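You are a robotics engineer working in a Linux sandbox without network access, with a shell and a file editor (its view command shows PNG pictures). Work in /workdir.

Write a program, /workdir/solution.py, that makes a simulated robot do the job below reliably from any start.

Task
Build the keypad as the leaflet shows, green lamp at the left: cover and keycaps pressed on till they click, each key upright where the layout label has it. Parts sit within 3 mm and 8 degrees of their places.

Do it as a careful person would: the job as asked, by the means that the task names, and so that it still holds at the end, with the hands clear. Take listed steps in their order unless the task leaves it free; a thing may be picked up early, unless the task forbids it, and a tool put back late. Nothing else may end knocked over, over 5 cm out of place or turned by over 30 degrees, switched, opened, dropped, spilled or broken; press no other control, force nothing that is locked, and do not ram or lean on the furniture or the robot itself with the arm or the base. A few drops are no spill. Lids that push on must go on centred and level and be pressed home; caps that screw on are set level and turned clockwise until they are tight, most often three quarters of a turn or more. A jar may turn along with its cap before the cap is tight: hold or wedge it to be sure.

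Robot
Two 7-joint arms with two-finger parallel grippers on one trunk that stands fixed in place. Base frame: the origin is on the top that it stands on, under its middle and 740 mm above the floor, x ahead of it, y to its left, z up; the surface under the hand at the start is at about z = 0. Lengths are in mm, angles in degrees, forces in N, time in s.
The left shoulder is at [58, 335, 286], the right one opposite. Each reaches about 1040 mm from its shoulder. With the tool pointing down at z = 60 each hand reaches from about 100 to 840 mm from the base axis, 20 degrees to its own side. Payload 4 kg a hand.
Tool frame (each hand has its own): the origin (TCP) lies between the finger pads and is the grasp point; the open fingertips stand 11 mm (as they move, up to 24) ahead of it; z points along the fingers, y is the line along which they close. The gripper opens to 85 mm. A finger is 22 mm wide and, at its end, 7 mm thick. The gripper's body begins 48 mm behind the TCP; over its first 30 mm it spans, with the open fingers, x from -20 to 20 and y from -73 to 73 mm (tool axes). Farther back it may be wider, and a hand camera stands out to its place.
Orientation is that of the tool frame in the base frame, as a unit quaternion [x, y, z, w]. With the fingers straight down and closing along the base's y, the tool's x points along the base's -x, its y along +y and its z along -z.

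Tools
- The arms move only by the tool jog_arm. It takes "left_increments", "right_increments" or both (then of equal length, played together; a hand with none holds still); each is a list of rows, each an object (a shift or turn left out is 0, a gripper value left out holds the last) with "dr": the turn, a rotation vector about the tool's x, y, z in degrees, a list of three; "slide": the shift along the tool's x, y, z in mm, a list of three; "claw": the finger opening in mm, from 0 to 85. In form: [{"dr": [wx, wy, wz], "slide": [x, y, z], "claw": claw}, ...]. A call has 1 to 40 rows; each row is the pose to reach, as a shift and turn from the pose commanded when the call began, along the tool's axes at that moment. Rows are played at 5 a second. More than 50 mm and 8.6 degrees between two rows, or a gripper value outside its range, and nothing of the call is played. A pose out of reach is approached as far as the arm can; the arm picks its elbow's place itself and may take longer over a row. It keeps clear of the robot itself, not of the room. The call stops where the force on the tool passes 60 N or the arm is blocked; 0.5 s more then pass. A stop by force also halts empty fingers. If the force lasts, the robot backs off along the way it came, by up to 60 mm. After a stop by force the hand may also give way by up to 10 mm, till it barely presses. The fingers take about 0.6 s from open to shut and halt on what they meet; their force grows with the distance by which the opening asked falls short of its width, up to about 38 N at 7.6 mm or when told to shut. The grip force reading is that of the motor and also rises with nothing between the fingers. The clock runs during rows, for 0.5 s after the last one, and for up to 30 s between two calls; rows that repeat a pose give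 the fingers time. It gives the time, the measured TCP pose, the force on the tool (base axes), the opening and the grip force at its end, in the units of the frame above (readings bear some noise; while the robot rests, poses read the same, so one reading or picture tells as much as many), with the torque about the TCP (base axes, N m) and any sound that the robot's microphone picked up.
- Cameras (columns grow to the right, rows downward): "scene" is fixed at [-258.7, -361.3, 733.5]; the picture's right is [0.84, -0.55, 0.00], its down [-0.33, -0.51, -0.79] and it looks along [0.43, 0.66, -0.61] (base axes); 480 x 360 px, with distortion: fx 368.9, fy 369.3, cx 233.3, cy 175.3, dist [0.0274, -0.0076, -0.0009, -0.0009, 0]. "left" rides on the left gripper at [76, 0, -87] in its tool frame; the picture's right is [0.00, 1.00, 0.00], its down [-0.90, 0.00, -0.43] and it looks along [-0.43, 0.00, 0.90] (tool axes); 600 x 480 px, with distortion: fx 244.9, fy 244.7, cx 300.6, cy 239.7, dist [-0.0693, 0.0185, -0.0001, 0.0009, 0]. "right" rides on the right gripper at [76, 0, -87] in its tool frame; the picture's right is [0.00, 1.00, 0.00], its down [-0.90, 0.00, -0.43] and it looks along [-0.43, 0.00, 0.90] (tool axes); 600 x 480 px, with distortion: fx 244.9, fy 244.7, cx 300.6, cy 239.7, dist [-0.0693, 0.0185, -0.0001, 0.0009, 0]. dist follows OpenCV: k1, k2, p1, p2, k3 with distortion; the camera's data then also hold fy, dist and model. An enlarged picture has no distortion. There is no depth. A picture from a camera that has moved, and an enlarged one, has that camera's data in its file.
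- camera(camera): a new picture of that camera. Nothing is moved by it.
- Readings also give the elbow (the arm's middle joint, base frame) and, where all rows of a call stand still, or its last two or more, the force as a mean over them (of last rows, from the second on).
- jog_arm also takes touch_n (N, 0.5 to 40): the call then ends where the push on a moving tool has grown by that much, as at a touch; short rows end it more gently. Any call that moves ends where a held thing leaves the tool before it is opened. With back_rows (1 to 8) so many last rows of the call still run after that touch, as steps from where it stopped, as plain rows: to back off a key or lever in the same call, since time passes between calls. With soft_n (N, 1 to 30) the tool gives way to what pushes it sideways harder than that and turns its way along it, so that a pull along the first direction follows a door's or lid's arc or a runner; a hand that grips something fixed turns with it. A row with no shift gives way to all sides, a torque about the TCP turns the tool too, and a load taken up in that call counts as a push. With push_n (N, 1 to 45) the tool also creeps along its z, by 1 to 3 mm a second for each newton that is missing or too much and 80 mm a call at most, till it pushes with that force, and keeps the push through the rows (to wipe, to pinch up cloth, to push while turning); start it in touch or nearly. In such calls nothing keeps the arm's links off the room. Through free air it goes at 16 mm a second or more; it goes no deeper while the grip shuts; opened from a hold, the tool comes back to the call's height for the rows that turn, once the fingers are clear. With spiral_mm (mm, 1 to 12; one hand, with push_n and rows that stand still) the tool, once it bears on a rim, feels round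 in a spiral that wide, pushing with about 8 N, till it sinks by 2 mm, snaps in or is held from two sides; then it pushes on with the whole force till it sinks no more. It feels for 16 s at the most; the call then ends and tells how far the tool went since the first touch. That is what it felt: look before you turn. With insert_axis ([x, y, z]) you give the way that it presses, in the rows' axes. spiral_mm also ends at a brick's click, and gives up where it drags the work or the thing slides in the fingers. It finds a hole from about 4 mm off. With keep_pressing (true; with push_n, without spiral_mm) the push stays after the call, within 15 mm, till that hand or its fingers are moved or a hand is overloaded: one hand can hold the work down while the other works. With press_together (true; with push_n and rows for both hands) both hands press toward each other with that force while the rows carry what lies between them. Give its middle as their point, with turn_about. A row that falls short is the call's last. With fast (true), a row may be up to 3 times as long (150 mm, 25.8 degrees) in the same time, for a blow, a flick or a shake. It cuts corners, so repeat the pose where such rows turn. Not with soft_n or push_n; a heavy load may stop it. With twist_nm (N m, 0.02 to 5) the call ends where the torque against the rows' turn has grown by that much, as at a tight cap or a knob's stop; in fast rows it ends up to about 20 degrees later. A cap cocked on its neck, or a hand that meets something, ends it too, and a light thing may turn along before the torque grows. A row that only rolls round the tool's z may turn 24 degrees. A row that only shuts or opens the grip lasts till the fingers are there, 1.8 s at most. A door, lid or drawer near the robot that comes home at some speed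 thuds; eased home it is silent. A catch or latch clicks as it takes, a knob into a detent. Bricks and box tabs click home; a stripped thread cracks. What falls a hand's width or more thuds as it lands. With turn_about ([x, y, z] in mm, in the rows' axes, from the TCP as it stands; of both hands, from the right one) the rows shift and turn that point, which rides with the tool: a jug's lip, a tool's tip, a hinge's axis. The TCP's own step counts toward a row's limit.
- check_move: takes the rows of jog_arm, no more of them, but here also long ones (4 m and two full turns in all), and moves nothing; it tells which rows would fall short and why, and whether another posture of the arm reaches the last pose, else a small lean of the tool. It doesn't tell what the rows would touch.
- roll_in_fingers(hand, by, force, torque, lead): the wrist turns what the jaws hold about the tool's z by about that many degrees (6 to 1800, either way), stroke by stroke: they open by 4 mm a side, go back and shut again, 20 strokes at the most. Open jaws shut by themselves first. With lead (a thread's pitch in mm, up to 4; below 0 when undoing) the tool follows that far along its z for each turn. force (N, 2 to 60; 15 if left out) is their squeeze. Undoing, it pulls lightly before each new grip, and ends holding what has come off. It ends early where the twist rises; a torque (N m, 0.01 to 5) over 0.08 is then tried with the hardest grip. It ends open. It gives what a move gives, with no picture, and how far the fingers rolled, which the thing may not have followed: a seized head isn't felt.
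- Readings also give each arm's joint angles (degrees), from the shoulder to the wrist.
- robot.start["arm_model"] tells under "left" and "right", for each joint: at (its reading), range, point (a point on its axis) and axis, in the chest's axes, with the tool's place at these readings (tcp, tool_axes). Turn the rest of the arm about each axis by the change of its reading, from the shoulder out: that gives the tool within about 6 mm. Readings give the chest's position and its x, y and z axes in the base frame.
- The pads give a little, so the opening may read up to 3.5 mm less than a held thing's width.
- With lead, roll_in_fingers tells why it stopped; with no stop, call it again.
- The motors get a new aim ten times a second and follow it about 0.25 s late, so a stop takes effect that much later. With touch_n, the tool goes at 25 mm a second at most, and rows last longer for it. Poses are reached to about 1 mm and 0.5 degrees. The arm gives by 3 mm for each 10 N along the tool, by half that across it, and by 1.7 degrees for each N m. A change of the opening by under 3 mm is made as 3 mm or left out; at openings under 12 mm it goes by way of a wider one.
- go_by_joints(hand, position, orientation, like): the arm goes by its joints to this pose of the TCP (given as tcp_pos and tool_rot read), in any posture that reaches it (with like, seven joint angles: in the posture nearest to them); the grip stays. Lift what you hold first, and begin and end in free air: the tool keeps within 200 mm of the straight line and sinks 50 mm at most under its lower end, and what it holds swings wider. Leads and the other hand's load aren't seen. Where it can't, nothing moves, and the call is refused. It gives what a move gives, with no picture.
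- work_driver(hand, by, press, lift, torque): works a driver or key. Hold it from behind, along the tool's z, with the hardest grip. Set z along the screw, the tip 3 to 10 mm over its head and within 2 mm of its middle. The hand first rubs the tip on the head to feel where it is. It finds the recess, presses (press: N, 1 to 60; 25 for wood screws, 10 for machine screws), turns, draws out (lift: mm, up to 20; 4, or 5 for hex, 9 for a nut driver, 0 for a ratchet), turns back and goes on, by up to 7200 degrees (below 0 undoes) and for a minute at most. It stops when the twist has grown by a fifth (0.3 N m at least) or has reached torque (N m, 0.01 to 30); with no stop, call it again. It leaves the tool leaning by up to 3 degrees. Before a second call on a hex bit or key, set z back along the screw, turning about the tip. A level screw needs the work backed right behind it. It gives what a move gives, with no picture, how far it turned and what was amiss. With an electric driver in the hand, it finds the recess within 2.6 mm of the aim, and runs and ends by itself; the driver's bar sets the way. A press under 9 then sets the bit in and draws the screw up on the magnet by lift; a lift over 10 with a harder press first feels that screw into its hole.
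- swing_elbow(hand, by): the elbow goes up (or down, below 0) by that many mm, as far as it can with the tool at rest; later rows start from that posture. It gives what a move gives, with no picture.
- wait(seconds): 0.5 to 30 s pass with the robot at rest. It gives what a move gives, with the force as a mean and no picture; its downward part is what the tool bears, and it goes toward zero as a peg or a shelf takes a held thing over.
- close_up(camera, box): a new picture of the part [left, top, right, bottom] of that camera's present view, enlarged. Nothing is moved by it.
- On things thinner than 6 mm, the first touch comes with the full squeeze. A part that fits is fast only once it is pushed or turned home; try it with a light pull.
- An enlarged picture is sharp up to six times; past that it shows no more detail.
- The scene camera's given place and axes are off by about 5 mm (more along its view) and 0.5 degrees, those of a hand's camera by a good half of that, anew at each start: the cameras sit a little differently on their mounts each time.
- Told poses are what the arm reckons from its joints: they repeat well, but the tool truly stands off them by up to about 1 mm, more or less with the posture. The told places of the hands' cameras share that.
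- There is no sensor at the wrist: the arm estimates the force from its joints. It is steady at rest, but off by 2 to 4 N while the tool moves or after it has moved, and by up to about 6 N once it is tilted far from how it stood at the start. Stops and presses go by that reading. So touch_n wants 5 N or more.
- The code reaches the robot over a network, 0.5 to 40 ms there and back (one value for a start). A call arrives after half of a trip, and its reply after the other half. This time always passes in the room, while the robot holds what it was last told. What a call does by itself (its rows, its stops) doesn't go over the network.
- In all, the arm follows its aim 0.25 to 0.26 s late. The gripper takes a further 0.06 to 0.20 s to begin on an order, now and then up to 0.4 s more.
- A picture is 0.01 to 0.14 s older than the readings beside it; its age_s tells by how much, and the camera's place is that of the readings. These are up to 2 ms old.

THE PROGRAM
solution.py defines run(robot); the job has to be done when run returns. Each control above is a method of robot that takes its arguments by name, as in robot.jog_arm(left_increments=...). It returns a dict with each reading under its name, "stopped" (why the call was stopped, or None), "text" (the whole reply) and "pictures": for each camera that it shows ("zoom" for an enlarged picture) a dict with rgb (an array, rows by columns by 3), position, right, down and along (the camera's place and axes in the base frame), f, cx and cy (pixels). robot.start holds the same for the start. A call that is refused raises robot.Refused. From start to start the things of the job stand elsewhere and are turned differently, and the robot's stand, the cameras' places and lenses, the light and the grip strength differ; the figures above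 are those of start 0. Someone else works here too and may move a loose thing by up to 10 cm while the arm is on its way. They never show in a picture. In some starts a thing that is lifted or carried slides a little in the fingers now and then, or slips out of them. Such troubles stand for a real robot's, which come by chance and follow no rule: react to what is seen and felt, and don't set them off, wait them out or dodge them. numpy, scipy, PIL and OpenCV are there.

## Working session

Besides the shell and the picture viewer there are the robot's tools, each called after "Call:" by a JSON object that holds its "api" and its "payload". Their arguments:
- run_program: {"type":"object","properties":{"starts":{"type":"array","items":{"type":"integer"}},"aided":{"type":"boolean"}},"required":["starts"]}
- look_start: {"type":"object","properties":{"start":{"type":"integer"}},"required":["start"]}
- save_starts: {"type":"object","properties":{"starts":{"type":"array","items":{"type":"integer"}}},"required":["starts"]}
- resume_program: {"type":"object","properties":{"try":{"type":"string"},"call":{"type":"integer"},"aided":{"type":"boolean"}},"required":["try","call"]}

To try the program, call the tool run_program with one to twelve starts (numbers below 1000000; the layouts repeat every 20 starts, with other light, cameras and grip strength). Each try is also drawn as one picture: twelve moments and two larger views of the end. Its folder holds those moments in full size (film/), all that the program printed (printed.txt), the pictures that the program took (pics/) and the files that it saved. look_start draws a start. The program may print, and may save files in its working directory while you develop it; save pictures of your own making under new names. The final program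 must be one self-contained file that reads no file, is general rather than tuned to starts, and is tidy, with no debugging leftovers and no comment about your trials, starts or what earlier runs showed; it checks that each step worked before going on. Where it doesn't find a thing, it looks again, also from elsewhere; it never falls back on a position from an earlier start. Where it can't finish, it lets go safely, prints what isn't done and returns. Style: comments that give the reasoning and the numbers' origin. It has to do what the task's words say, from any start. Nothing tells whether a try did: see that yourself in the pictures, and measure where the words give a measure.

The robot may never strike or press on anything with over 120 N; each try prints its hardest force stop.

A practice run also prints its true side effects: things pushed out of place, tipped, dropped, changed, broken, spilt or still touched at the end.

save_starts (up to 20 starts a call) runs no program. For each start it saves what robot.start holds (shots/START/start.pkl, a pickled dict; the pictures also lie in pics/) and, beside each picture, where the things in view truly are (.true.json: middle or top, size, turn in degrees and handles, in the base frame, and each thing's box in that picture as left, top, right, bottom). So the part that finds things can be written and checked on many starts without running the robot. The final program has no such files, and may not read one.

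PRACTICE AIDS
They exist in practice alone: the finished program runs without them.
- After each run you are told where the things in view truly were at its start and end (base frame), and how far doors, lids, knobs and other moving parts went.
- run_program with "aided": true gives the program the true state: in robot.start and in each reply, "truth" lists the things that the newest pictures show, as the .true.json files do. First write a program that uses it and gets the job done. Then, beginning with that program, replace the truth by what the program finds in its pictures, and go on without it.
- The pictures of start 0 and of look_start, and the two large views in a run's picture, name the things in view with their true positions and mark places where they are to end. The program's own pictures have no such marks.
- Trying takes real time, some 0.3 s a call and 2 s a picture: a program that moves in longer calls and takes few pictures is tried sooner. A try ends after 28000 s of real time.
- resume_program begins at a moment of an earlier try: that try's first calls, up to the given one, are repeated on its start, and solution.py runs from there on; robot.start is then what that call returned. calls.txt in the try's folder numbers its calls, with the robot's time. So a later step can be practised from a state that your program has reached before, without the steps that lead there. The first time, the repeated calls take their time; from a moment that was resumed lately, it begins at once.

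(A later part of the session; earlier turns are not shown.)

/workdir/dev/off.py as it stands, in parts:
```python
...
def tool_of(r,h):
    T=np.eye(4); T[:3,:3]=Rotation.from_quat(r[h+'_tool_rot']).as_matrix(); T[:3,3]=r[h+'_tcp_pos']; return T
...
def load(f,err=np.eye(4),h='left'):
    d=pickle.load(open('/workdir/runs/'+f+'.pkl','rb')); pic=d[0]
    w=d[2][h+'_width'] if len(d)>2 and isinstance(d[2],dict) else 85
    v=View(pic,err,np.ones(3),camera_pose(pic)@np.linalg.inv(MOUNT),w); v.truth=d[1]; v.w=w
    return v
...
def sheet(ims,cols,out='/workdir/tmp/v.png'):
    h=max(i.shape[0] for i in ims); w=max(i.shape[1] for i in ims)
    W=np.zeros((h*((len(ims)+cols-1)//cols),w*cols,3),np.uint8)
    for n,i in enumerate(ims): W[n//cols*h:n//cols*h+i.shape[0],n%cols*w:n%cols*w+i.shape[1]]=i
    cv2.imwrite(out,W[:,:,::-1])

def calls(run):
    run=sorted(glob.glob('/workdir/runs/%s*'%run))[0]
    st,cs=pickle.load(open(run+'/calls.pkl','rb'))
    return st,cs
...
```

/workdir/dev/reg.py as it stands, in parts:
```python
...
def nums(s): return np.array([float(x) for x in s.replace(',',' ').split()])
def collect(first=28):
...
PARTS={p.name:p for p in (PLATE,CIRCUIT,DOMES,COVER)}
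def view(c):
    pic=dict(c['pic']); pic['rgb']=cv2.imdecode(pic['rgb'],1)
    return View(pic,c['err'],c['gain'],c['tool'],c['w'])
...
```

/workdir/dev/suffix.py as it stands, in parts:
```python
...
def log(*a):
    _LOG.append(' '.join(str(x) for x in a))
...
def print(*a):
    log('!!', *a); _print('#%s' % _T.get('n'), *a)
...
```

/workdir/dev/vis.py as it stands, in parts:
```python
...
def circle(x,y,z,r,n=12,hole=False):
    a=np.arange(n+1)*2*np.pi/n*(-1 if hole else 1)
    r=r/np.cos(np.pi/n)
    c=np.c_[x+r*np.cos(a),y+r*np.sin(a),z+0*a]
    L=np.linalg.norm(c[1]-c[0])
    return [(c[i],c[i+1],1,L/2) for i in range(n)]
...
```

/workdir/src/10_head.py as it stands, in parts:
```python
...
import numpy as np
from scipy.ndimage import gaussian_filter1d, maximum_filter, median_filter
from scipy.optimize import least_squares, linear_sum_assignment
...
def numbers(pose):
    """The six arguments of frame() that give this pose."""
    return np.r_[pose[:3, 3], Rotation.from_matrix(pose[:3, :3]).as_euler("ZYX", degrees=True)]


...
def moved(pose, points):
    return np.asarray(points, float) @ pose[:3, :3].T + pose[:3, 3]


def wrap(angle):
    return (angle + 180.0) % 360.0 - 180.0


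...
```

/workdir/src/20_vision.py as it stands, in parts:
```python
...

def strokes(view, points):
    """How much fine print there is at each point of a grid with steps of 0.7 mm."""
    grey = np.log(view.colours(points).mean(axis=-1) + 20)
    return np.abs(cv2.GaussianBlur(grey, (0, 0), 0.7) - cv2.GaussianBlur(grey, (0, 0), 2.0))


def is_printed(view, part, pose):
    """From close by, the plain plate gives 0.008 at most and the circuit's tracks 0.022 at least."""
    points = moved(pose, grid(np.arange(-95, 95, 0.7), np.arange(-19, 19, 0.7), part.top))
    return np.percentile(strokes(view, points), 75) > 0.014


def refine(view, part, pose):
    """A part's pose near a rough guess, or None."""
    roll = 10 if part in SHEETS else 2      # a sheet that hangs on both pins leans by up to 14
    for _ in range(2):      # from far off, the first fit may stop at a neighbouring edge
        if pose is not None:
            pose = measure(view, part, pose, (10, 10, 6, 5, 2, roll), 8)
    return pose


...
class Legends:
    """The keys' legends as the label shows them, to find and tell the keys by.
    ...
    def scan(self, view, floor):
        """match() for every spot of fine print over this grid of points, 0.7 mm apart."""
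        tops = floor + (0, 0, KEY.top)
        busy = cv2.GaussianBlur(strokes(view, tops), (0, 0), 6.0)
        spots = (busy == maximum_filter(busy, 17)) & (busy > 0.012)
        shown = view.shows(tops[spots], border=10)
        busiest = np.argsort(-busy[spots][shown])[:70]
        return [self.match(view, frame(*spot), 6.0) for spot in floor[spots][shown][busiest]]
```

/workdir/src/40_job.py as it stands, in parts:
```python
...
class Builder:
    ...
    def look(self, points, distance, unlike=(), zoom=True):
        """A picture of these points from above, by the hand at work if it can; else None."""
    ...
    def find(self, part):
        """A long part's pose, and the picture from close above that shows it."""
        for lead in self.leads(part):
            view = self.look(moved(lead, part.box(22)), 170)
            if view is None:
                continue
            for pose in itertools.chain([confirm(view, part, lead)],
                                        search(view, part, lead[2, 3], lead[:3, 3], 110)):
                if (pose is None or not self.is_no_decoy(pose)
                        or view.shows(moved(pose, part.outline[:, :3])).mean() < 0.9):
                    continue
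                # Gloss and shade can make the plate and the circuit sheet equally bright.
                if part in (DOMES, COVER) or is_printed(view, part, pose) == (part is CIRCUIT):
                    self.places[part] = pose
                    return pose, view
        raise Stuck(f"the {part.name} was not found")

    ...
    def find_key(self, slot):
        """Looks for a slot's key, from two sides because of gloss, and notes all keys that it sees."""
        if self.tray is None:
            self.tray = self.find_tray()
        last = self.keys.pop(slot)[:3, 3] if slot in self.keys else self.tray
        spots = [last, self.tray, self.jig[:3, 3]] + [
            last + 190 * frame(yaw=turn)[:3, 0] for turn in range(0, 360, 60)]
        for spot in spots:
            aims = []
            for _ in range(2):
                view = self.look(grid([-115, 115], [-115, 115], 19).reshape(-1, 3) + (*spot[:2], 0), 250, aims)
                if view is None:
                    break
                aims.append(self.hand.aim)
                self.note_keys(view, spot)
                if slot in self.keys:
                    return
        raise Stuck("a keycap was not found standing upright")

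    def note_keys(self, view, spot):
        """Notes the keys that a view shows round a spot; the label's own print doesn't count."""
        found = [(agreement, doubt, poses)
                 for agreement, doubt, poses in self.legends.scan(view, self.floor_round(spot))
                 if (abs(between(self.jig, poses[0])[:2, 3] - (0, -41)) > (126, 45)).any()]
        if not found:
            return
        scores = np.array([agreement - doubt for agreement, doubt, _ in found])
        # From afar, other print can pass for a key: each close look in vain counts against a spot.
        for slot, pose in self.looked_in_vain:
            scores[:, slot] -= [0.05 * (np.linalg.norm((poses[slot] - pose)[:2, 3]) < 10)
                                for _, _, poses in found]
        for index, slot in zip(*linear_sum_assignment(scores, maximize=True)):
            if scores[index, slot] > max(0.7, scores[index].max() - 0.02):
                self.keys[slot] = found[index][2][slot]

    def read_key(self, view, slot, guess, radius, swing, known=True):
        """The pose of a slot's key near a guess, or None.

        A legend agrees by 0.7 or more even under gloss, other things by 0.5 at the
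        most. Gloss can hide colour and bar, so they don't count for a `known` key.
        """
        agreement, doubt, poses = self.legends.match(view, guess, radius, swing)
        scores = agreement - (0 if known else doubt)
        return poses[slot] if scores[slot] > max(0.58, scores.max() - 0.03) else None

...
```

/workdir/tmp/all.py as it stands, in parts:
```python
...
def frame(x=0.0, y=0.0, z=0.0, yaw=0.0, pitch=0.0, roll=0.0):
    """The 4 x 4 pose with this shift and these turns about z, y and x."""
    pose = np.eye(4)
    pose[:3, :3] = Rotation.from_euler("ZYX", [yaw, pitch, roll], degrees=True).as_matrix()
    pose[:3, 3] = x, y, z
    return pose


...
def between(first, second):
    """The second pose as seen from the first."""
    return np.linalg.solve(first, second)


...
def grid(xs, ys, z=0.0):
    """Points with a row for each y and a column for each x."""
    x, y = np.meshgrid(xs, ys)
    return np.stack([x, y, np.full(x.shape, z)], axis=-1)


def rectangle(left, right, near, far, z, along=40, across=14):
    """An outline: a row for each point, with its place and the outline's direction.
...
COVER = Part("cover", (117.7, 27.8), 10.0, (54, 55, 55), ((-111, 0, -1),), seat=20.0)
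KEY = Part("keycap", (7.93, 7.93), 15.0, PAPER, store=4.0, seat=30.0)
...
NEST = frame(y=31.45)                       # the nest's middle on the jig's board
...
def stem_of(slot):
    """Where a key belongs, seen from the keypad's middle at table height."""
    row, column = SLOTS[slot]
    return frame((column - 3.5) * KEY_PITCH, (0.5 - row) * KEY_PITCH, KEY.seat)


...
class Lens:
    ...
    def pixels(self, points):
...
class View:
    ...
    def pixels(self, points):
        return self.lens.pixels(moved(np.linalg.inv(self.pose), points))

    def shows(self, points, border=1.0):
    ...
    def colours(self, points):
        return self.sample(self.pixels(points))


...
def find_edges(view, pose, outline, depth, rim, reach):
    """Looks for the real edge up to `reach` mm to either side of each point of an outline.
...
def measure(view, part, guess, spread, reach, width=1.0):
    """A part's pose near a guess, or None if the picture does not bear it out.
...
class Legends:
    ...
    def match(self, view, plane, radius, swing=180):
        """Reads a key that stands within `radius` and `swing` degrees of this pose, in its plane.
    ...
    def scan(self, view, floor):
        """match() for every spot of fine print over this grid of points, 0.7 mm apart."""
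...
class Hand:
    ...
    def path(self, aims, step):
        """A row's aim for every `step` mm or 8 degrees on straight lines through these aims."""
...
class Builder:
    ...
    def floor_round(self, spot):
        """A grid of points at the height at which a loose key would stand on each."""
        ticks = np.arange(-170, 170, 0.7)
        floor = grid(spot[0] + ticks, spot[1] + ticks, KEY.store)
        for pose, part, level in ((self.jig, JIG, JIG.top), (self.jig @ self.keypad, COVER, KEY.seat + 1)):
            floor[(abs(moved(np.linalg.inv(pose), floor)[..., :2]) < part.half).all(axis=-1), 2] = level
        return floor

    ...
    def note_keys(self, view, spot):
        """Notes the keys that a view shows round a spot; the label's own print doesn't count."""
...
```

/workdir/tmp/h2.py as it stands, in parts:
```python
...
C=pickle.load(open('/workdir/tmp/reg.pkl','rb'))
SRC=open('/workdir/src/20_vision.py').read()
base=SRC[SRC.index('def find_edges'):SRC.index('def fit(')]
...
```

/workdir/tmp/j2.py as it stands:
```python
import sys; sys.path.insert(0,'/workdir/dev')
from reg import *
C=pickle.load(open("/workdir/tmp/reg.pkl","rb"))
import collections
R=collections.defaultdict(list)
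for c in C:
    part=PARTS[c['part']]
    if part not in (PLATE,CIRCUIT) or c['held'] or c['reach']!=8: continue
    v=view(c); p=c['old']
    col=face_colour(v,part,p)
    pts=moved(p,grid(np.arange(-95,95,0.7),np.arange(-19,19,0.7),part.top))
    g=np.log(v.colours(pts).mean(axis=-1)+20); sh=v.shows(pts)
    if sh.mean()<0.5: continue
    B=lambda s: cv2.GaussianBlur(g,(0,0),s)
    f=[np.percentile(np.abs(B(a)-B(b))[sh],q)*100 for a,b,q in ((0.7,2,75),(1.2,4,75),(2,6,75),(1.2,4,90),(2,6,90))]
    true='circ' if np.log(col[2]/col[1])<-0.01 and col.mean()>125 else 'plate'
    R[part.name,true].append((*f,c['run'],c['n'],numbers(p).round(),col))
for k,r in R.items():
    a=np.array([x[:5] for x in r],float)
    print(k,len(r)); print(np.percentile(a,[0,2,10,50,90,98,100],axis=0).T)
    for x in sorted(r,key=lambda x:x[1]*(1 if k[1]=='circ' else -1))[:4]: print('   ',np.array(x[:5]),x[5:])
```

View /workdir/tmp/v.png

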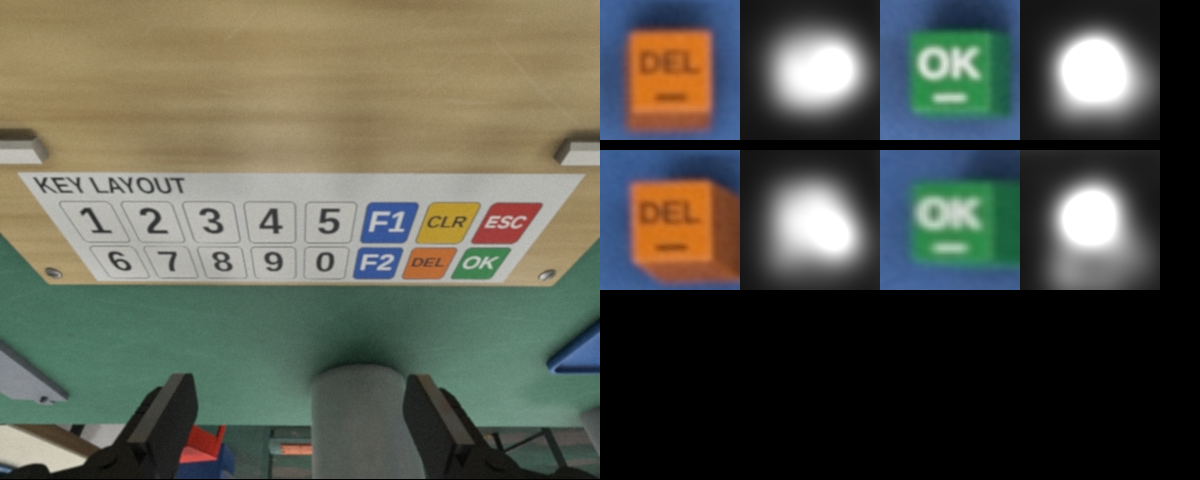

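```bash
cd /workdir; cat > tmp/k2.py <<'E'
import sys,re,os; sys.path.insert(0,'/workdir/dev')
from reg import *
out=[]
for d in sorted(glob.glob('/workdir/runs/0*')):
    r=os.path.basename(d)
    if int(r[:3]) not in (38,45,46,53,68) or not os.path.exists(d+'/calls.pkl'): continue
    L=open(d+'/log.txt').read().split('\n'); cs=pickle.load(open(d+'/calls.pkl','rb'))[1]
    err={}; views=[]; true={}; n=None; leg=None; done=set(); want=False
    for l in L:
        m=re.match(r'   #(\d+) (camera|close_up)',l)
        if m:
            n=int(m.group(1)); hand=cs[n-1][1]['camera']
            if want and leg is None: leg=(n,hand,jig)
        if l.startswith('  calibrate'):
            a=[nums(g) for g in re.findall(r'\[([^\]]*)\]',l)]; err[hand]=frame(*a[0]); jig=frame(*a[1])@np.linalg.inv(NEST); want=True
        if l.startswith('  keys {'): views.append((n,hand,nums(l.split('gain [')[1][:-1]),set(done)))
        m=re.match(r'  read (\d+) (\S+) other (\S+) \[([^\]]*)\]',l)
        if m:
            p=nums(m.group(4)); s=int(m.group(1))
            if p[2]==4 and float(m.group(2))>.6: true.setdefault(s,p); done.add(s)
    if r=='068_start46': true[14]=np.array([304,38.7,4,-90.5,0,0]); true[15]=np.array([249.5,134.5,4,-92,0,0])
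    if not true: continue
    def pack(n,hand,gain):
        k=n-1
        while 'left_tcp_pos' not in cs[k][2]: k-=1
        return dict(pic=dict(list(cs[n-1][2]['pictures'].values())[0]),err=err[hand],gain=gain,tool=tool_of(cs[k][2],hand),w=cs[k][2][hand+'_width'])
    for n,hand,gain,dn in views[:3]:
        out.append(dict(run=r,n=n,true={s:p for s,p in true.items() if s not in dn},label=pack(leg[0],leg[1],np.ones(3)),jig=leg[2],**pack(n,hand,gain)))
pickle.dump(out,open('/workdir/tmp/scan.pkl','wb')); print(len(out))
E
python3 tmp/k2.py
cat > tmp/k3.py <<'E'
import sys,re,os; sys.path.insert(0,'/workdir/dev')
from reg import *
C=pickle.load(open('/workdir/tmp/scan.pkl','rb'))
def ridge(k,b,chan):
    def f(v,T):
        rgb=v.colours(T)
        g=np.log((rgb if chan else rgb.mean(axis=-1))+20); g=cv2.GaussianBlur(g,(0,0),b)
        K=cv2.getStructuringElement(cv2.MORPH_RECT,(k,k))
        r=cv2.morphologyEx(g,cv2.MORPH_CLOSE,K)-cv2.morphologyEx(g,cv2.MORPH_OPEN,K)
        return r.max(axis=-1) if chan else r
    return f
F={'old':strokes,'r5':ridge(5,.6,0),'r4':ridge(3,.6,0),'r7':ridge(7,.6,0),'r5c':ridge(5,.6,1),'r3c':ridge(3,.6,1)}
res={k:[] for k in F}
for c in C:
    if not c['true']: continue
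    v=view(c); P=np.array([p[:2] for p in c['true'].values()]); mid=P.mean(axis=0)
    ticks=np.arange(-170,170,.7); T=grid(mid[0]+ticks,mid[1]+ticks,19)
    for k,f in F.items():
        busy=cv2.GaussianBlur(f(v,T),(0,0),6.0)
        spots=(busy==maximum_filter(busy,17)); sh=v.shows(T[spots],border=10)
        o=np.argsort(-busy[spots][sh]); S_=T[spots][sh][o]; b=busy[spots][sh][o]
        for s,p in c['true'].items():
            if not v.shows(np.array([[p[0],p[1],19.]]),border=20)[0]: continue
            d=abs(S_[:,:2]-p[:2]).max(axis=1); i=d.argmin()
            res[k].append((d[i],i,b[i],s,c['run'],c['n']))
for k,r in res.items():
    a=np.array([x[:4] for x in r]); ok=a[:,0]<15
    print(k,len(a),'far',(~ok).sum(),'>6:',(a[ok,0]>5.6).sum(),'d pct',np.percentile(a[ok,0],[50,90,99,100]),'rank',np.percentile(a[a[:,0]<6,1],[50,90,99,100]),'val',np.percentile(a[a[:,0]<6,2],[0,1,10,50])*100, 'slots',np.bincount(a[ok&(a[:,0]>5.6),3].astype(int),minlength=16))
E
time python3 tmp/k3.py
```

```text
74
old 899 far 6 >6: 76 d pct [ 2.13  5.27  7.37 14.67] rank [ 6.   15.   28.65 35.  ] val [ 4.63  5.6   7.62 11.65] slots [ 0  0  0  0  0  3 22 15  0  7  1  0  0  2 21  5]
r5 899 far 7 >6: 13 d pct [ 1.38  3.32  7.23 14.49] rank [ 6.   14.   30.44 48.  ] val [ 5.15  6.67 11.87 24.57] slots [0 0 0 0 0 0 0 8 0 0 1 0 0 1 0 3]
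r4 899 far 6 >6: 10 d pct [ 1.16  3.02  5.81 14.49] rank [ 6. 14. 30. 54.] val [1.28 2.28 4.52 9.56] slots [0 0 0 0 0 1 0 5 0 0 1 0 0 1 0 2]
r7 899 far 7 >6: 14 d pct [ 1.4   3.28  6.76 14.49] rank [ 6. 14. 33. 55.] val [ 7.37 10.31 19.55 33.77] slots [0 0 0 1 0 0 0 6 0 2 1 0 0 1 0 3]
r5c 899 far 7 >6: 22 d pct [ 1.37  3.66  7.92 14.49] rank [ 6.   14.   26.29 36.  ] val [ 8.31 10.66 15.78 28.9 ] slots [ 0  0  0  0  0  0  0 15  0  0  1  0  0  1  2  3]
r3c 899 far 7 >6: 15 d pct [ 1.1   3.41  6.66 14.49] rank [ 6.   14.   26.63 53.  ] val [ 1.25  3.35  6.49 11.76] slots [ 0  0  0  0  0  0  1 11  0  1  1  0  0  1  0  0]
real	0m14.121s
user	0m13.151s
sys	0m1.580s
```

```bash
cd /workdir; cat >> tmp/k3.py <<'E'
for k in ('r5','r4'):
    print(k,[(round(x[0],1),int(x[1]),x[3],x[4],x[5]) for x in res[k] if x[0]>6.5])
E
python3 tmp/k3.py | tail -2
sed -i 's/^    f=\[np.percentile.*/    K=lambda k:np.ones((k,k),np.uint8); gb=B(.6); rd=lambda k:cv2.morphologyEx(gb,cv2.MORPH_CLOSE,K(k))-cv2.morphologyEx(gb,cv2.MORPH_OPEN,K(k)); f=[np.percentile(rd(k)[sh],q)*100 for k,q in ((3,75),(3,90),(5,50),(5,75),(5,90))]/' tmp/j2.py; python3 tmp/j2.py | grep -A5 "^('back plate', 'plate\|^('circuit sheet', 'circ"
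```

```text
r5 [(np.float64(7.7), 37, 7, '038_start13', 162), (np.float64(23.9), 5, 5, '045_start22', 185), (np.float64(7.2), 39, 7, '045_start22', 185), (np.float64(8.1), 52, 7, '045_start34', 137), (np.float64(9.1), 44, 15, '045_start49', 304), (np.float64(17.8), 90, 6, '046_start36', 174), (np.float64(9.0), 43, 15, '046_start47', 221), (np.float64(18.5), 7, 6, '046_start49', 207), (np.float64(18.9), 4, 6, '046_start49', 293), (np.float64(16.1), 95, 13, '053_start24', 210), (np.float64(9.5), 77, 13, '053_start24', 350), (np.float64(20.0), 10, 12, '053_start26', 239), (np.float64(7.2), 21, 7, '053_start30', 279), (np.float64(14.5), 5, 10, '053_start33', 240), (np.float64(18.0), 11, 7, '068_start40', 155), (np.float64(7.8), 38, 7, '068_start42', 146), (np.float64(7.4), 34, 7, '068_start42', 280), (np.float64(8.6), 39, 15, '068_start67', 208)]
r4 [(np.float64(11.8), 96, 5, '045_start22', 185), (np.float64(6.5), 39, 7, '045_start22', 185), (np.float64(8.1), 46, 7, '045_start34', 137), (np.float64(7.7), 47, 15, '045_start49', 304), (np.float64(18.6), 10, 6, '046_start36', 174), (np.float64(7.6), 42, 15, '046_start47', 221), (np.float64(18.5), 4, 6, '046_start49', 207), (np.float64(17.5), 2, 6, '046_start49', 293), (np.float64(15.4), 98, 13, '053_start24', 210), (np.float64(13.5), 99, 13, '053_start24', 350), (np.float64(16.7), 91, 12, '053_start26', 239), (np.float64(14.5), 4, 10, '053_start33', 240), (np.float64(18.0), 10, 7, '068_start40', 155), (np.float64(7.1), 42, 7, '068_start42', 146), (np.float64(6.7), 34, 7, '068_start42', 280)]
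('back plate', 'plate') 149
[[0.14 0.2  0.24 0.47 0.94 1.13 1.19]
 [0.22 0.31 0.35 0.65 1.25 1.5  1.59]
 [0.14 0.18 0.28 0.6  1.31 1.59 1.66]
 [0.32 0.37 0.43 0.83 1.7  2.   2.12]
 [0.43 0.53 0.59 1.06 2.06 2.44 2.57]]
--
('circuit sheet', 'circ') 155
[[ 0.98  1.55  2.19  4.19  6.34  7.66  8.56]
 [ 4.72  6.35  6.88 11.13 16.63 17.66 18.45]
 [ 0.43  0.46  0.57  0.87  1.52  1.79  4.27]
 [ 4.18  6.18  7.61 11.31 16.77 18.63 19.14]
 [10.01 11.58 12.92 18.79 26.24 27.87 34.8 ]]
```

```bash
cd /workdir; python3 - <<'E'
p='src/20_vision.py'; s=open(p).read()
old=s[s.index("def strokes(view, points):"):s.index("def refine(view, part, pose):")]
new='''def strokes(view, points):
    """How much fine print there is at each point of a grid with steps of 0.7 mm.

    Lines under 3.5 mm wide count, dark or bright; the edges of things and shadows don't.
    """
    grey = cv2.GaussianBlur(np.log(view.colours(points).mean(axis=-1) + 20), (0, 0), 0.6)
    return grey_closing(grey, 5) - grey_opening(grey, 5)


def is_printed(view, part, pose):
    """From close by, a plain face's grain gives up to 0.025, the circuit's tracks 0.1 or more."""
    points = moved(pose, grid(np.arange(-95, 95, 0.7), np.arange(-19, 19, 0.7), part.top))
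    return np.percentile(strokes(view, points), 90) > 0.05


'''
s=s.replace(old,new)
s=s.replace("(busy > 0.012)","(busy > 0.02)").replace("self.match(view, frame(*spot), 6.0)","self.match(view, frame(*spot), 8.0)")
open(p,'w').write(s)
p='src/10_head.py'; s=open(p).read()
s=s.replace("from scipy.ndimage import gaussian_filter1d, maximum_filter, median_filter","from scipy.ndimage import (gaussian_filter1d, grey_closing, grey_opening, maximum_filter,\n                           median_filter)")
open(p,'w').write(s)
E
cat > tmp/k4.py <<'E'
import sys,re,os; sys.path.insert(0,'/workdir/dev')
from reg import *
import collections
C=pickle.load(open('/workdir/tmp/scan.pkl','rb'))[int(sys.argv[1])::2]
miss=collections.Counter(); tot=0; low=[]
for c in C:
    if not c['true']: continue
    v=view(c); P=np.array([p[:2] for p in c['true'].values()]); mid=P.mean(axis=0)
    B=Builder.__new__(Builder); B.jig=c['jig']; B.keypad=NEST; B.keys={}; B.looked_in_vain=[]; B.legends=Legends(view(c['label']),c['jig'])
    t0=time.time(); B.note_keys(v,mid); dt=time.time()-t0
    m=[];w=[]
    for s,p in c['true'].items():
        if not v.shows(np.array([[p[0],p[1],19.]]),border=20)[0]: continue
        tot+=1
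        if s not in B.keys:
            a,d,_=B.legends.match(v,frame(*p),4); m.append((s,round(a[s],2),round(d[s],2))); miss[s]+=1
        elif np.linalg.norm(B.keys[s][:2,3]-p[:2])>6 or abs(wrap(numbers(B.keys[s])[3]-p[3]))>15: w.append((s,numbers(B.keys[s])[:4].round(),p[:4].round()))
    if m or w: print(c['run'],c['n'],'%.1fs'%dt,'missed',[(s,float(a),float(d)) for s,a,d in m],'wrong',w)
print(tot,miss)
E
(OMP_NUM_THREADS=1 OPENBLAS_NUM_THREADS=1 python3 tmp/k4.py 0 > tmp/k4a.txt 2>&1 & OMP_NUM_THREADS=1 OPENBLAS_NUM_THREADS=1 python3 tmp/k4.py 1 > tmp/k4b.txt 2>&1; wait); cat tmp/k4a.txt tmp/k4b.txt | cut -c1-260
```

```text
045_start22 185 7.4s missed [] wrong [(5, array([248., -93.,   4., -91.]), array([225., -73.,   4., -87.]))]
045_start49 304 8.7s missed [(6, 0.6899999976158142, 0.3499999940395355), (7, 0.7400000095367432, 0.03999999910593033), (10, 0.8700000047683716, 0.33000001311302185), (15, 0.6299999952316284, 0.11999999731779099)] wrong [(8, array([252., 230.,   4., -97.]), ar
046_start36 174 10.4s missed [] wrong [(6, array([ 277., -535.,    4., -100.]), array([ 235., -569.,    4.,  -97.]))]
046_start49 293 3.2s missed [] wrong [(6, array([299., 227.,   4., -90.]), array([366., 173.,   4., -87.]))]
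053_start24 210 11.0s missed [] wrong [(13, array([213., -15.,   4., -93.]), array([266., -51.,   4., -94.]))]
053_start33 448 6.6s missed [(13, 0.9300000071525574, 0.029999999329447746)] wrong []
068_start67 208 8.0s missed [(3, 0.8799999952316284, 0.3100000023841858), (6, 0.7799999713897705, 0.30000001192092896), (15, 0.7200000286102295, 0.36000001430511475)] wrong []
068_start67 279 11.2s missed [(15, 0.75, 0.05999999865889549)] wrong []
438 Counter({15: 3, 6: 2, 7: 1, 10: 1, 13: 1, 3: 1})
038_start25 132 8.4s missed [(3, 0.8899999856948853, 0.2800000011920929)] wrong []
038_start31 186 7.1s missed [(3, 0.9100000262260437, 0.3100000023841858)] wrong []
046_start47 221 8.2s missed [(6, 0.7900000214576721, 0.3100000023841858), (15, 0.6299999952316284, 0.3499999940395355)] wrong []
046_start49 207 8.9s missed [] wrong [(6, array([299., 226.,   4., -89.]), array([366., 173.,   4., -87.]))]
053_start24 350 7.1s missed [] wrong [(13, array([213., -15.,   4., -94.]), array([266., -51.,   4., -94.]))]
053_start26 239 9.2s missed [] wrong [(12, array([299.,  88.,   4., -96.]), array([270.,  98.,   4., -95.]))]
053_start30 279 7.1s missed [(10, 0.8700000047683716, 0.28999999165534973), (11, 0.8899999856948853, 0.28999999165534973)] wrong []
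053_start33 240 6.3s missed [] wrong [(10, array([ 281., -250.,    4., -104.]), array([ 315., -322.,    4.,  -99.]))]
068_start40 155 11.3s missed [] wrong [(7, array([ 221.,   -6.,    4., -100.]), array([272., -82.,   4., -97.]))]
068_start46 265 7.4s missed [(8, 0.9100000262260437, 0.009999999776482582)] wrong []
068_start67 276 6.7s missed [(3, 0.8299999833106995, 0.3100000023841858), (7, 0.6899999976158142, 0.03999999910593033)] wrong []
461 Counter({3: 3, 6: 1, 15: 1, 10: 1, 11: 1, 8: 1, 7: 1})
```

```bash
cd /workdir; cat > tmp/k5.py <<'E'
import sys,re,os; sys.path.insert(0,'/workdir/dev')
from reg import *
C=pickle.load(open('/workdir/tmp/scan.pkl','rb')); ims=[]
for run,n,s in (('053_start33',448,13),('068_start46',265,8),('068_start67',208,3),('053_start30',279,10)):
    c=[c for c in C if c['run']==run and c['n']==n][0]
    v=view(c); P=np.array([p[:2] for p in c['true'].values()]); mid=P.mean(axis=0)
    B=Builder.__new__(Builder); B.jig=c['jig']; B.keypad=NEST; B.legends=Legends(view(c['label']),c['jig'])
    p=c['true'][s]; print(run,p)
    for a,d,ps in B.legends.scan(v,B.floor_round(mid)):
        if np.linalg.norm(ps[s][:2,3]-p[:2])<15: print(a,'\n',d,numbers(ps[s]))
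    im=np.clip(v.rgb,0,255).astype(np.uint8); u=v.pixels(np.array([*p[:2],19])); cv2.circle(im,(int(u[0]),int(u[1])),30,(255,0,255),1); ims.append(im)
sheet(ims,2)
E
python3 tmp/k5.py
```

```text
053_start33 [ 286.13 -201.45    4.    -95.73    0.      0.  ]
[0.57 0.53 0.52 0.61 0.47 0.79 0.38 0.47 0.54 0.56 0.49 0.51 0.47 0.91 0.42 0.47] 
 [0.24 0.24 0.24 0.49 0.49 0.03 0.62 0.6  0.24 0.48 0.24 0.24 0.24 0.03 0.62 0.49] [ 286.37 -200.78    4.    -95.23    0.      0.  ]
068_start46 [197.89 136.35   4.   -83.95   0.     0.  ]
[0.64 0.58 0.68 0.66 0.84 0.44 0.46 0.63 0.89 0.59 0.82 0.82 0.79 0.5  0.54 0.58] 
 [0.09 0.26 0.01 0.01 0.01 0.44 0.53 0.5  0.01 0.07 0.01 0.01 0.01 0.4  0.53 0.4 ] [198.55 136.46   4.   -85.9    0.     0.  ]
068_start67 [ 174.61 -318.06    4.    -91.44    0.      0.  ]
[0.6  0.55 0.55 0.87 0.56 0.41 0.45 0.57 0.59 0.5  0.58 0.57 0.58 0.39 0.48 0.52] 
 [0.3  0.04 0.04 0.31 0.31 0.39 0.55 0.51 0.31 0.06 0.31 0.04 0.06 0.22 0.56 0.43] [ 174.5  -317.83    4.    -93.32    0.      0.  ]
053_start30 [ 209.16   27.98    4.   -105.87    0.      0.  ]
[0.6  0.62 0.75 0.62 0.72 0.42 0.44 0.56 0.8  0.54 0.87 0.76 0.75 0.44 0.5  0.51] 
 [0.08 0.29 0.29 0.29 0.29 0.4  0.54 0.51 0.29 0.03 0.29 0.29 0.29 0.43 0.56 0.44] [ 209.03   28.23    4.   -109.97    0.      0.  ]
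```

View /workdir/tmp/v.png

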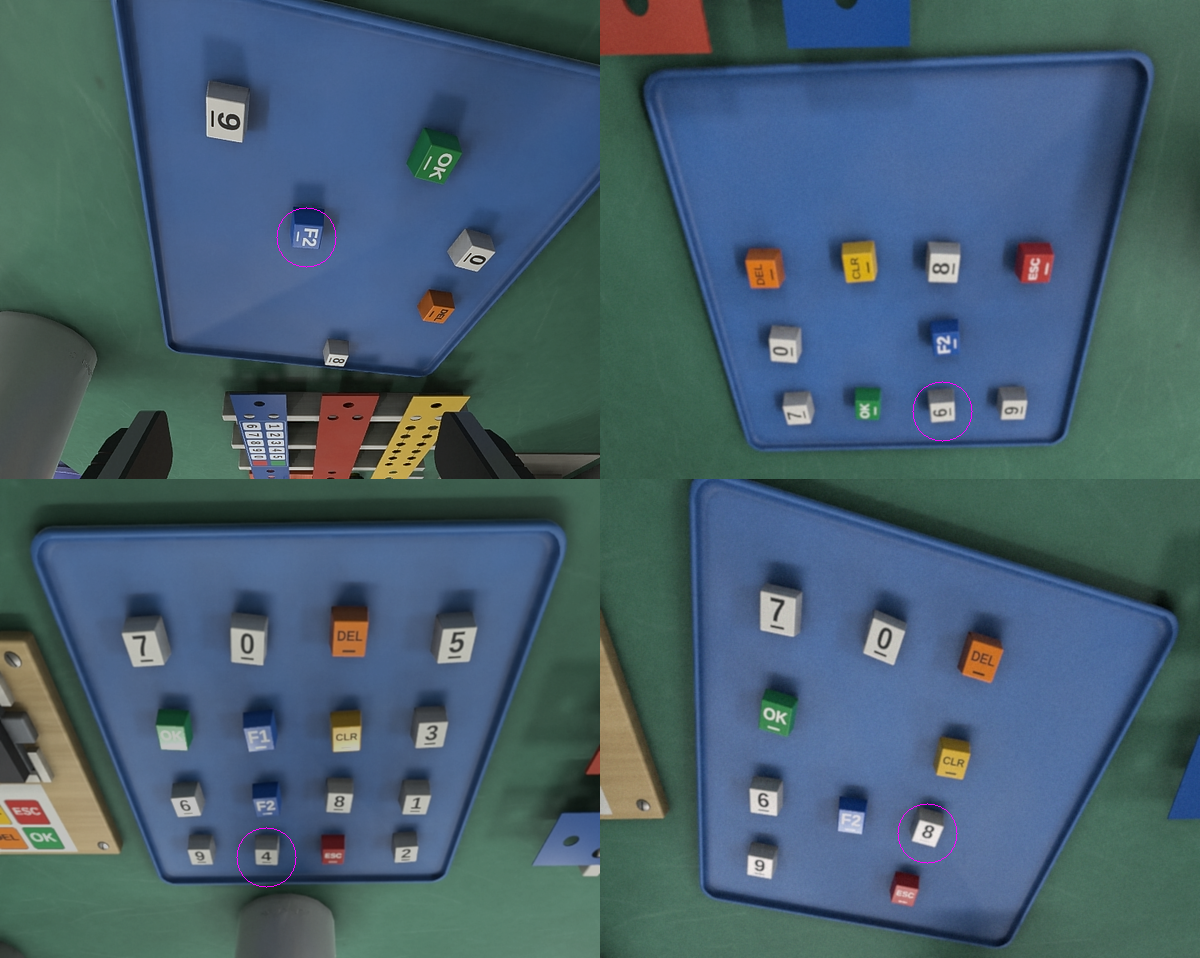

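```bash
cd /workdir; python3 - <<'E'
p='src/40_job.py'; s=open(p).read()
old=s[s.index("        for index, slot in zip(*linear_sum_assignment"):s.index("    def read_key(")]
new='''        # Keys score 0.75 to 0.95, the tray's rim and other lines under 0.65.
        scores *= scores > np.maximum(0.7, scores.max(axis=1, keepdims=True) - 0.02)
        for index, slot in zip(*linear_sum_assignment(scores, maximize=True)):
            if scores[index, slot] > 0:
                self.keys[slot] = found[index][2][slot]

'''
s=s.replace(old,new)
old=s[s.index("        spots = [last, self.tray, self.jig[:3, 3]] + ["):s.index("                if view is None:\n                    break\n                aims.append")]
new='''        # Each spot with half the side of the square to be seen: the tray whole, then
        # its quarters from closer by, the jig, and the table round about.
        spots = [(last, 115), (self.tray, 115),
                 *((self.tray + 75 * frame(yaw=turn)[:3, 0], 65) for turn in range(45, 360, 90)),
                 (self.jig[:3, 3], 115),
                 *((last + 190 * frame(yaw=turn)[:3, 0], 115) for turn in range(0, 360, 60))]
        for spot, half in spots:
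            aims = []
            square = grid(spot[0] + (-half, half), spot[1] + (-half, half), KEY.store + KEY.top)
            for _ in range(2):
                view = self.look(square.reshape(-1, 3), 2.2 * half, aims)
'''
s=s.replace(old,new)
open(p,'w').write(s)
E
sed -i 's/square = grid(spot\[0\] + (-half, half), spot\[1\] + (-half, half), KEY.store + KEY.top)/square = grid((-half, half), (-half, half), KEY.store + KEY.top) + (*spot[:2], 0)/' src/40_job.py
cat > tmp/k6.py <<'E'
import sys,re,os; sys.path.insert(0,'/workdir/dev')
from reg import *
import collections
R=collections.defaultdict(list)
for d in sorted(glob.glob('/workdir/runs/0*')):
    r=os.path.basename(d)
    if int(r[:3])<45 or not os.path.exists(d+'/log.txt'): continue
    L=open(d+'/log.txt').read().split('\n'); n=0
    for l,nx in zip(L,L[1:]):
        m=re.match(r'   #(\d+)',l)
        if m: n=int(m.group(1))
        m=re.match(r"  measure (back plate|circuit sheet|dome sheet|cover) 8 \[([^\]]*)\] \('vs guess', array\(\[([^\]]*)\]\)\) \[\(\[([^\]]*)\], (\S+), (\S+), \[([^\]]*)\]",l)
        if m and nx.startswith('  sight_jig'):
            p=nums(m.group(2)); c=nums(m.group(4)); tilt=float(m.group(6)); foot=nums(m.group(7))
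            part=PARTS[m.group(1)]
            if abs(p[2]-part.seat)<6.5 and abs(abs(p[3])-90)<4 and min(abs(c[0]-275),abs(c[0]-325))<8 and foot[0]<part.seat+5:
                flat=tilt==0 and foot[0]<=part.seat+1.01
                R[part.name,flat].append((p[2]-part.seat,p[4],p[5],tilt,r,n))
for k,r in sorted(R.items()):
    a=np.array([x[:4] for x in r]); print(k,len(r))
    if k[1]:
        print(np.percentile(a[:,:3],[0,2,16,50,84,98,100],axis=0).T)
        print([(x[4],x[5],float(x[1])) for x in r if abs(x[1])>.55],[(x[4],x[5],float(x[2])) for x in r if abs(x[2])>2.2])
    else: print(a[np.argsort(a[:,3])].round(1).tolist())
E
python3 tmp/k6.py
```

```text
('back plate', np.True_) 49
[[ 0.36  0.4   0.59  1.08  1.64  2.25  2.41]
 [-0.27 -0.23 -0.01  0.14  0.31  0.56  0.75]
 [-2.06 -2.05 -0.    1.74  2.88  3.41  3.53]]
[('046_start47', 121, 0.75)] [('045_start16', 98, 3.03), ('045_start17', 82, 2.81), ('045_start18', 55, 2.76), ('045_start27', 117, 3.53), ('045_start27', 137, 3.27), ('045_start36', 101, 3.41), ('045_start47', 85, 3.05), ('046_start16', 93, 3.02), ('046_start36', 93, 2.38), ('053_start33', 87, 3.35), ('053_start35', 61, 2.53), ('053_start38', 50, 3.22), ('068_start42', 62, 2.36), ('068_start69', 70, 2.43)]
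('circuit sheet', False) 14
[[3.5, -1.8, 0.2, 2.0], [3.6, -1.7, 0.3, 2.0], [3.6, -1.7, 0.3, 2.0], [3.4, 1.6, 0.0, 2.0], [4.2, -0.1, 9.8, 10.0], [5.5, -0.2, 11.2, 11.0], [5.7, 0.1, 11.7, 12.0], [5.3, 0.3, 11.4, 12.0], [5.5, -0.0, 12.5, 12.0], [5.4, -0.2, 12.1, 12.0], [5.4, -0.2, 12.2, 12.0], [5.3, 0.1, 11.6, 12.0], [5.8, -0.1, 13.6, 13.0], [5.5, -0.0, 12.9, 13.0]]
('circuit sheet', np.True_) 55
[[-0.2  -0.06  0.02  0.21  0.35  0.52  0.63]
 [-0.32 -0.18 -0.07  0.01  0.11  0.29  0.31]
 [-0.23 -0.2   0.12  0.27  0.44  0.77  0.83]]
[] []
('cover', False) 2
[[1.2, -0.6, 0.4, 1.0], [2.9, 2.4, 0.8, 2.0]]
('cover', np.True_) 109
[[-0.8  -0.65 -0.38  0.69  1.04  1.46  1.92]
 [-0.9  -0.47 -0.1   0.24  0.91  1.06  1.22]
 [-1.1  -0.81 -0.03  0.25  1.16  1.69  2.25]]
[('045_start17', 177, 0.77), ('045_start18', 198, 0.94), ('045_start18', 218, 0.92), ('045_start18', 238, 0.83), ('045_start22', 130, 0.73), ('045_start22', 161, 1.02), ('045_start23', 136, 1.05), ('045_start23', 162, 1.19), ('045_start36', 216, 0.79), ('045_start36', 226, 0.67), ('046_start16', 161, 0.86), ('046_start16', 181, 0.83), ('046_start17', 132, -0.9), ('046_start17', 152, 1.03), ('046_start17', 172, 1.22), ('046_start17', 192, 0.9), ('046_start17', 216, 0.88), ('046_start36', 162, 0.76), ('046_start36', 169, 0.78), ('053_start21', 119, 0.77), ('053_start21', 126, 1.01), ('053_start24', 180, 1.01), ('053_start24', 199, 0.63), ('053_start24', 206, 0.92), ('053_start26', 126, 0.93), ('053_start26', 147, 0.86), ('053_start26', 167, 0.81), ('053_start26', 187, 0.9), ('053_start26', 207, 0.91), ('053_start26', 226, 0.68), ('053_start32', 150, 0.94), ('053_start35', 131, 0.66), ('053_start38', 124, 0.91), ('053_start38', 144, 0.83), ('053_start38', 163, -0.87), ('053_start38', 190, 0.99), ('053_start43', 139, 0.76), ('053_start43',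 146, 0.88), ('068_start41', 119, 0.63), ('068_start41', 126, 0.68), ('068_start44', 143, 0.67), ('068_start56', 168, 1.05), ('068_start56', 188, 0.85), ('068_start56', 208, 0.89), ('068_start56', 228, 1.06), ('068_start56', 247, 0.84), ('068_start56', 291, 1.01), ('068_start56', 311, 0.83), ('068_start56', 330, 0.91)] [('068_start54', 121, 2.25)]
('dome sheet', False) 18
[[3.1, -0.9, -0.0, 2.0], [3.3, -0.9, -0.1, 2.0], [3.5, 1.2, 0.2, 2.0], [6.5, 0.6, 0.7, 4.0], [4.0, 0.5, 7.8, 8.0], [3.9, -0.8, 7.3, 8.0], [4.1, -0.1, 9.4, 9.0], [4.2, -0.1, 9.5, 10.0], [4.0, 0.3, 9.7, 10.0], [3.7, 0.4, 9.9, 10.0], [4.4, 0.1, 9.6, 10.0], [4.4, 0.1, 10.1, 10.0], [4.3, 0.1, 9.6, 10.0], [4.8, -0.1, 11.0, 11.0], [5.3, 0.3, 11.7, 12.0], [5.3, -0.2, 12.1, 12.0], [5.5, 0.0, 12.1, 12.0], [5.7, -0.2, 13.2, 14.0]]
('dome sheet', np.True_) 75
[[-0.23 -0.21  0.01  0.25  0.45  0.66  0.7 ]
 [-1.21 -1.13 -0.22  0.07  0.4   1.32  1.39]
 [-1.08 -0.89 -0.21  0.22  1.48  1.95  2.07]]
[('045_start16', 144, 1.31), ('045_start17', 139, 1.13), ('045_start17', 149, 0.95), ('045_start18', 108, 1.28), ('045_start18', 118, 1.31), ('045_start18', 130, 1.39), ('045_start18', 143, 1.33), ('045_start18', 151, -1.07), ('045_start36', 145, -1.0), ('045_start36', 154, -1.04), ('045_start36', 166, -1.07), ('045_start36', 177, -1.12), ('045_start45', 104, 0.79), ('045_start47', 130, -1.1), ('045_start47', 137, -1.14), ('045_start47', 147, -1.07), ('045_start47', 159, -1.21), ('045_start47', 173, -0.66), ('053_start24', 149, 0.84), ('068_start67', 173, 0.64)] []
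```

```bash
cd /workdir; cat > tmp/k7.py <<'E'
import sys,re,os; sys.path.insert(0,'/workdir/dev')
from reg import *
C=collect(45); pickle.dump(C,open('/workdir/tmp/reg.pkl','wb'))
ims=[]
for run,n in (('068_start56',168),('053_start26',126),('053_start33',87)):
    c=[c for c in C if c['run']==run and c['n']==n][0]
    v=view(c); part=PARTS[c['part']]; p=refine(v,part,c['guess']); print(numbers(p),c['truth'])
    k=2; im=cv2.resize(np.clip((np.clip(v.rgb,0,255)/255)**.6*255,0,255).astype(np.uint8),None,fx=k,fy=k,interpolation=cv2.INTER_CUBIC)
    o,e,out,sc,us=find_edges(v,p,part.outline,part.top,0,0.9)
    for q,u in zip(v.pixels(moved(p,o[:,:3])),us): cv2.circle(im,(int((q[0]+.5)*k),int((q[1]+.5)*k)),1,(0,255,0) if u else (255,0,0),-1)
    y=int(v.pixels(p[:3,3]+(0,0,part.top))[1]*k); ims.append(im[max(y-170,0):y+170])
sheet(ims,1)
E
python3 tmp/k7.py
```

```text
[ 323.55 -213.58   20.84  -90.91    0.99   -0.02]  [([324.0, -212.0, 29.0], -90.0, 0, [21.0, 37.0])]
[325.3  386.75  21.08 -90.21   0.93  -0.29]  [([325.0, 388.0, 29.0], -90.0, 0, [21.0, 37.0])]
[325.08  87.64  13.81 -89.99   0.13   3.34]  [([325.0, 81.0, 19.0], -90.0, 0, [12.0, 27.0])]
```

View /workdir/tmp/v.png

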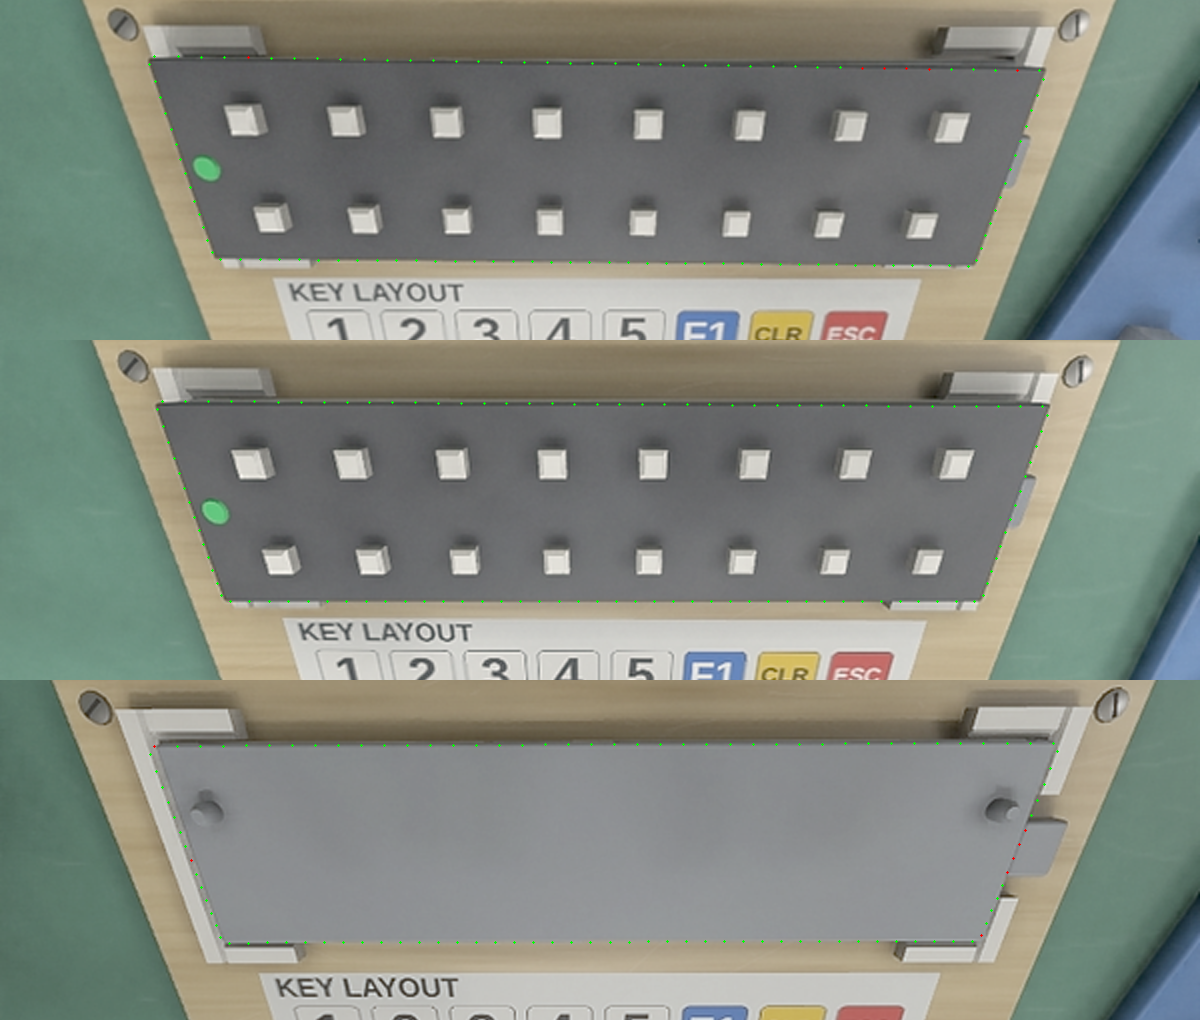

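```bash
cd /workdir; for d in runs/053* runs/068*; do echo -n "$(basename $d):$(grep -c 'spiral\|felt' $d/log.txt) "; done; echo; cat > tmp/k8.py <<'E'
import sys,re,os; sys.path.insert(0,'/workdir/dev')
from reg import *
C=pickle.load(open('/workdir/tmp/reg.pkl','rb'))
# stems as an independent check of the cover's measured pose
def stems(h,z): return np.vstack([np.c_[moved(frame(*stem_of(s)[:2,3]),rectangle(-h,h,-h,h,z,3,3)[:,:3]),rectangle(-h,h,-h,h,z,3,3)[:,3:]] for s in range(16)])
A=[]
for d in sorted(glob.glob('/workdir/runs/0[456]*')):
    r=os.path.basename(d)
    if not os.path.exists(d+'/log.txt'): continue
    t=open(d+'/log.txt').read()
    if '== checking the cover' not in t or '== key 1 of the far' not in t: continue
    seg=t[t.index('== checking the cover'):t.index('== key 1 of the far')]
    n=int(re.findall(r'#(\d+) close_up',seg)[-1])
    c=[c for c in C if c['run']==r and c['n']==n]
    if not c: continue
    c=c[0]; v=view(c); p=refine(v,COVER,c['guess'])
    if p is None: continue
    x,y,z,yaw,*_=numbers(p); free=frame(x,y,20,yaw)
    flat=measure(v,COVER,free,(2,2,.3,1,.02,.05),2.6)
    # centroid of the bright blob round each stem
    pts=[];obs=[]
    for s in range(16):
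        m=np.r_[stem_of(s)[:2,3],0]; g=grid(np.arange(-9,9.1,.25),np.arange(-9,9.1,.25),14.0)+m
        b=v.colours(moved(flat,g)).mean(axis=-1); k=b>np.percentile(b,10)*1.35+8
        pts.append(m[:2]); obs.append(g[k].mean(axis=0)[:2])
    pts=np.array(pts); D=np.array(obs)-pts
    M=np.c_[np.ones(16),pts[:,0]]; cx=np.linalg.lstsq(M,D[:,0],rcond=None)[0]; cy=np.linalg.lstsq(M,D[:,1],rcond=None)[0]
    st=flat@frame(cx[0],cy[0],0,np.degrees(cy[1]))
    A.append(np.r_[numbers(between(st,free))[[0,1,3]],numbers(between(st,flat))[[0,1,3]],cx[1]*100])
A=np.array(A); print(len(A)); print(np.percentile(A,[0,10,50,90,100],axis=0))
E
python3 tmp/k8.py
```

```text
053_start20:0 053_start21:0 053_start24:0 053_start26:0 053_start30:0 053_start32:0 053_start33:0 053_start35:0 053_start37:0 053_start38:0 053_start39:0 053_start43:0 068_start40:0 068_start41:0 068_start42:0 068_start44:0 068_start46:0 068_start48:0 068_start54:0 068_start56:0 068_start57:0 068_start65:0 068_start67:0 068_start69:0 
40
[[-0.89 -0.02 -0.35 -0.59 -0.03 -0.08 -0.14]
 [-0.48  0.15 -0.26 -0.41  0.17 -0.04 -0.08]
 [-0.24  0.23 -0.   -0.32  0.25  0.01  0.04]
 [ 0.81  0.35  0.12 -0.2   0.48  0.12  0.19]
 [ 1.03  0.79  0.41 -0.11  0.79  0.42  0.4 ]]
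```

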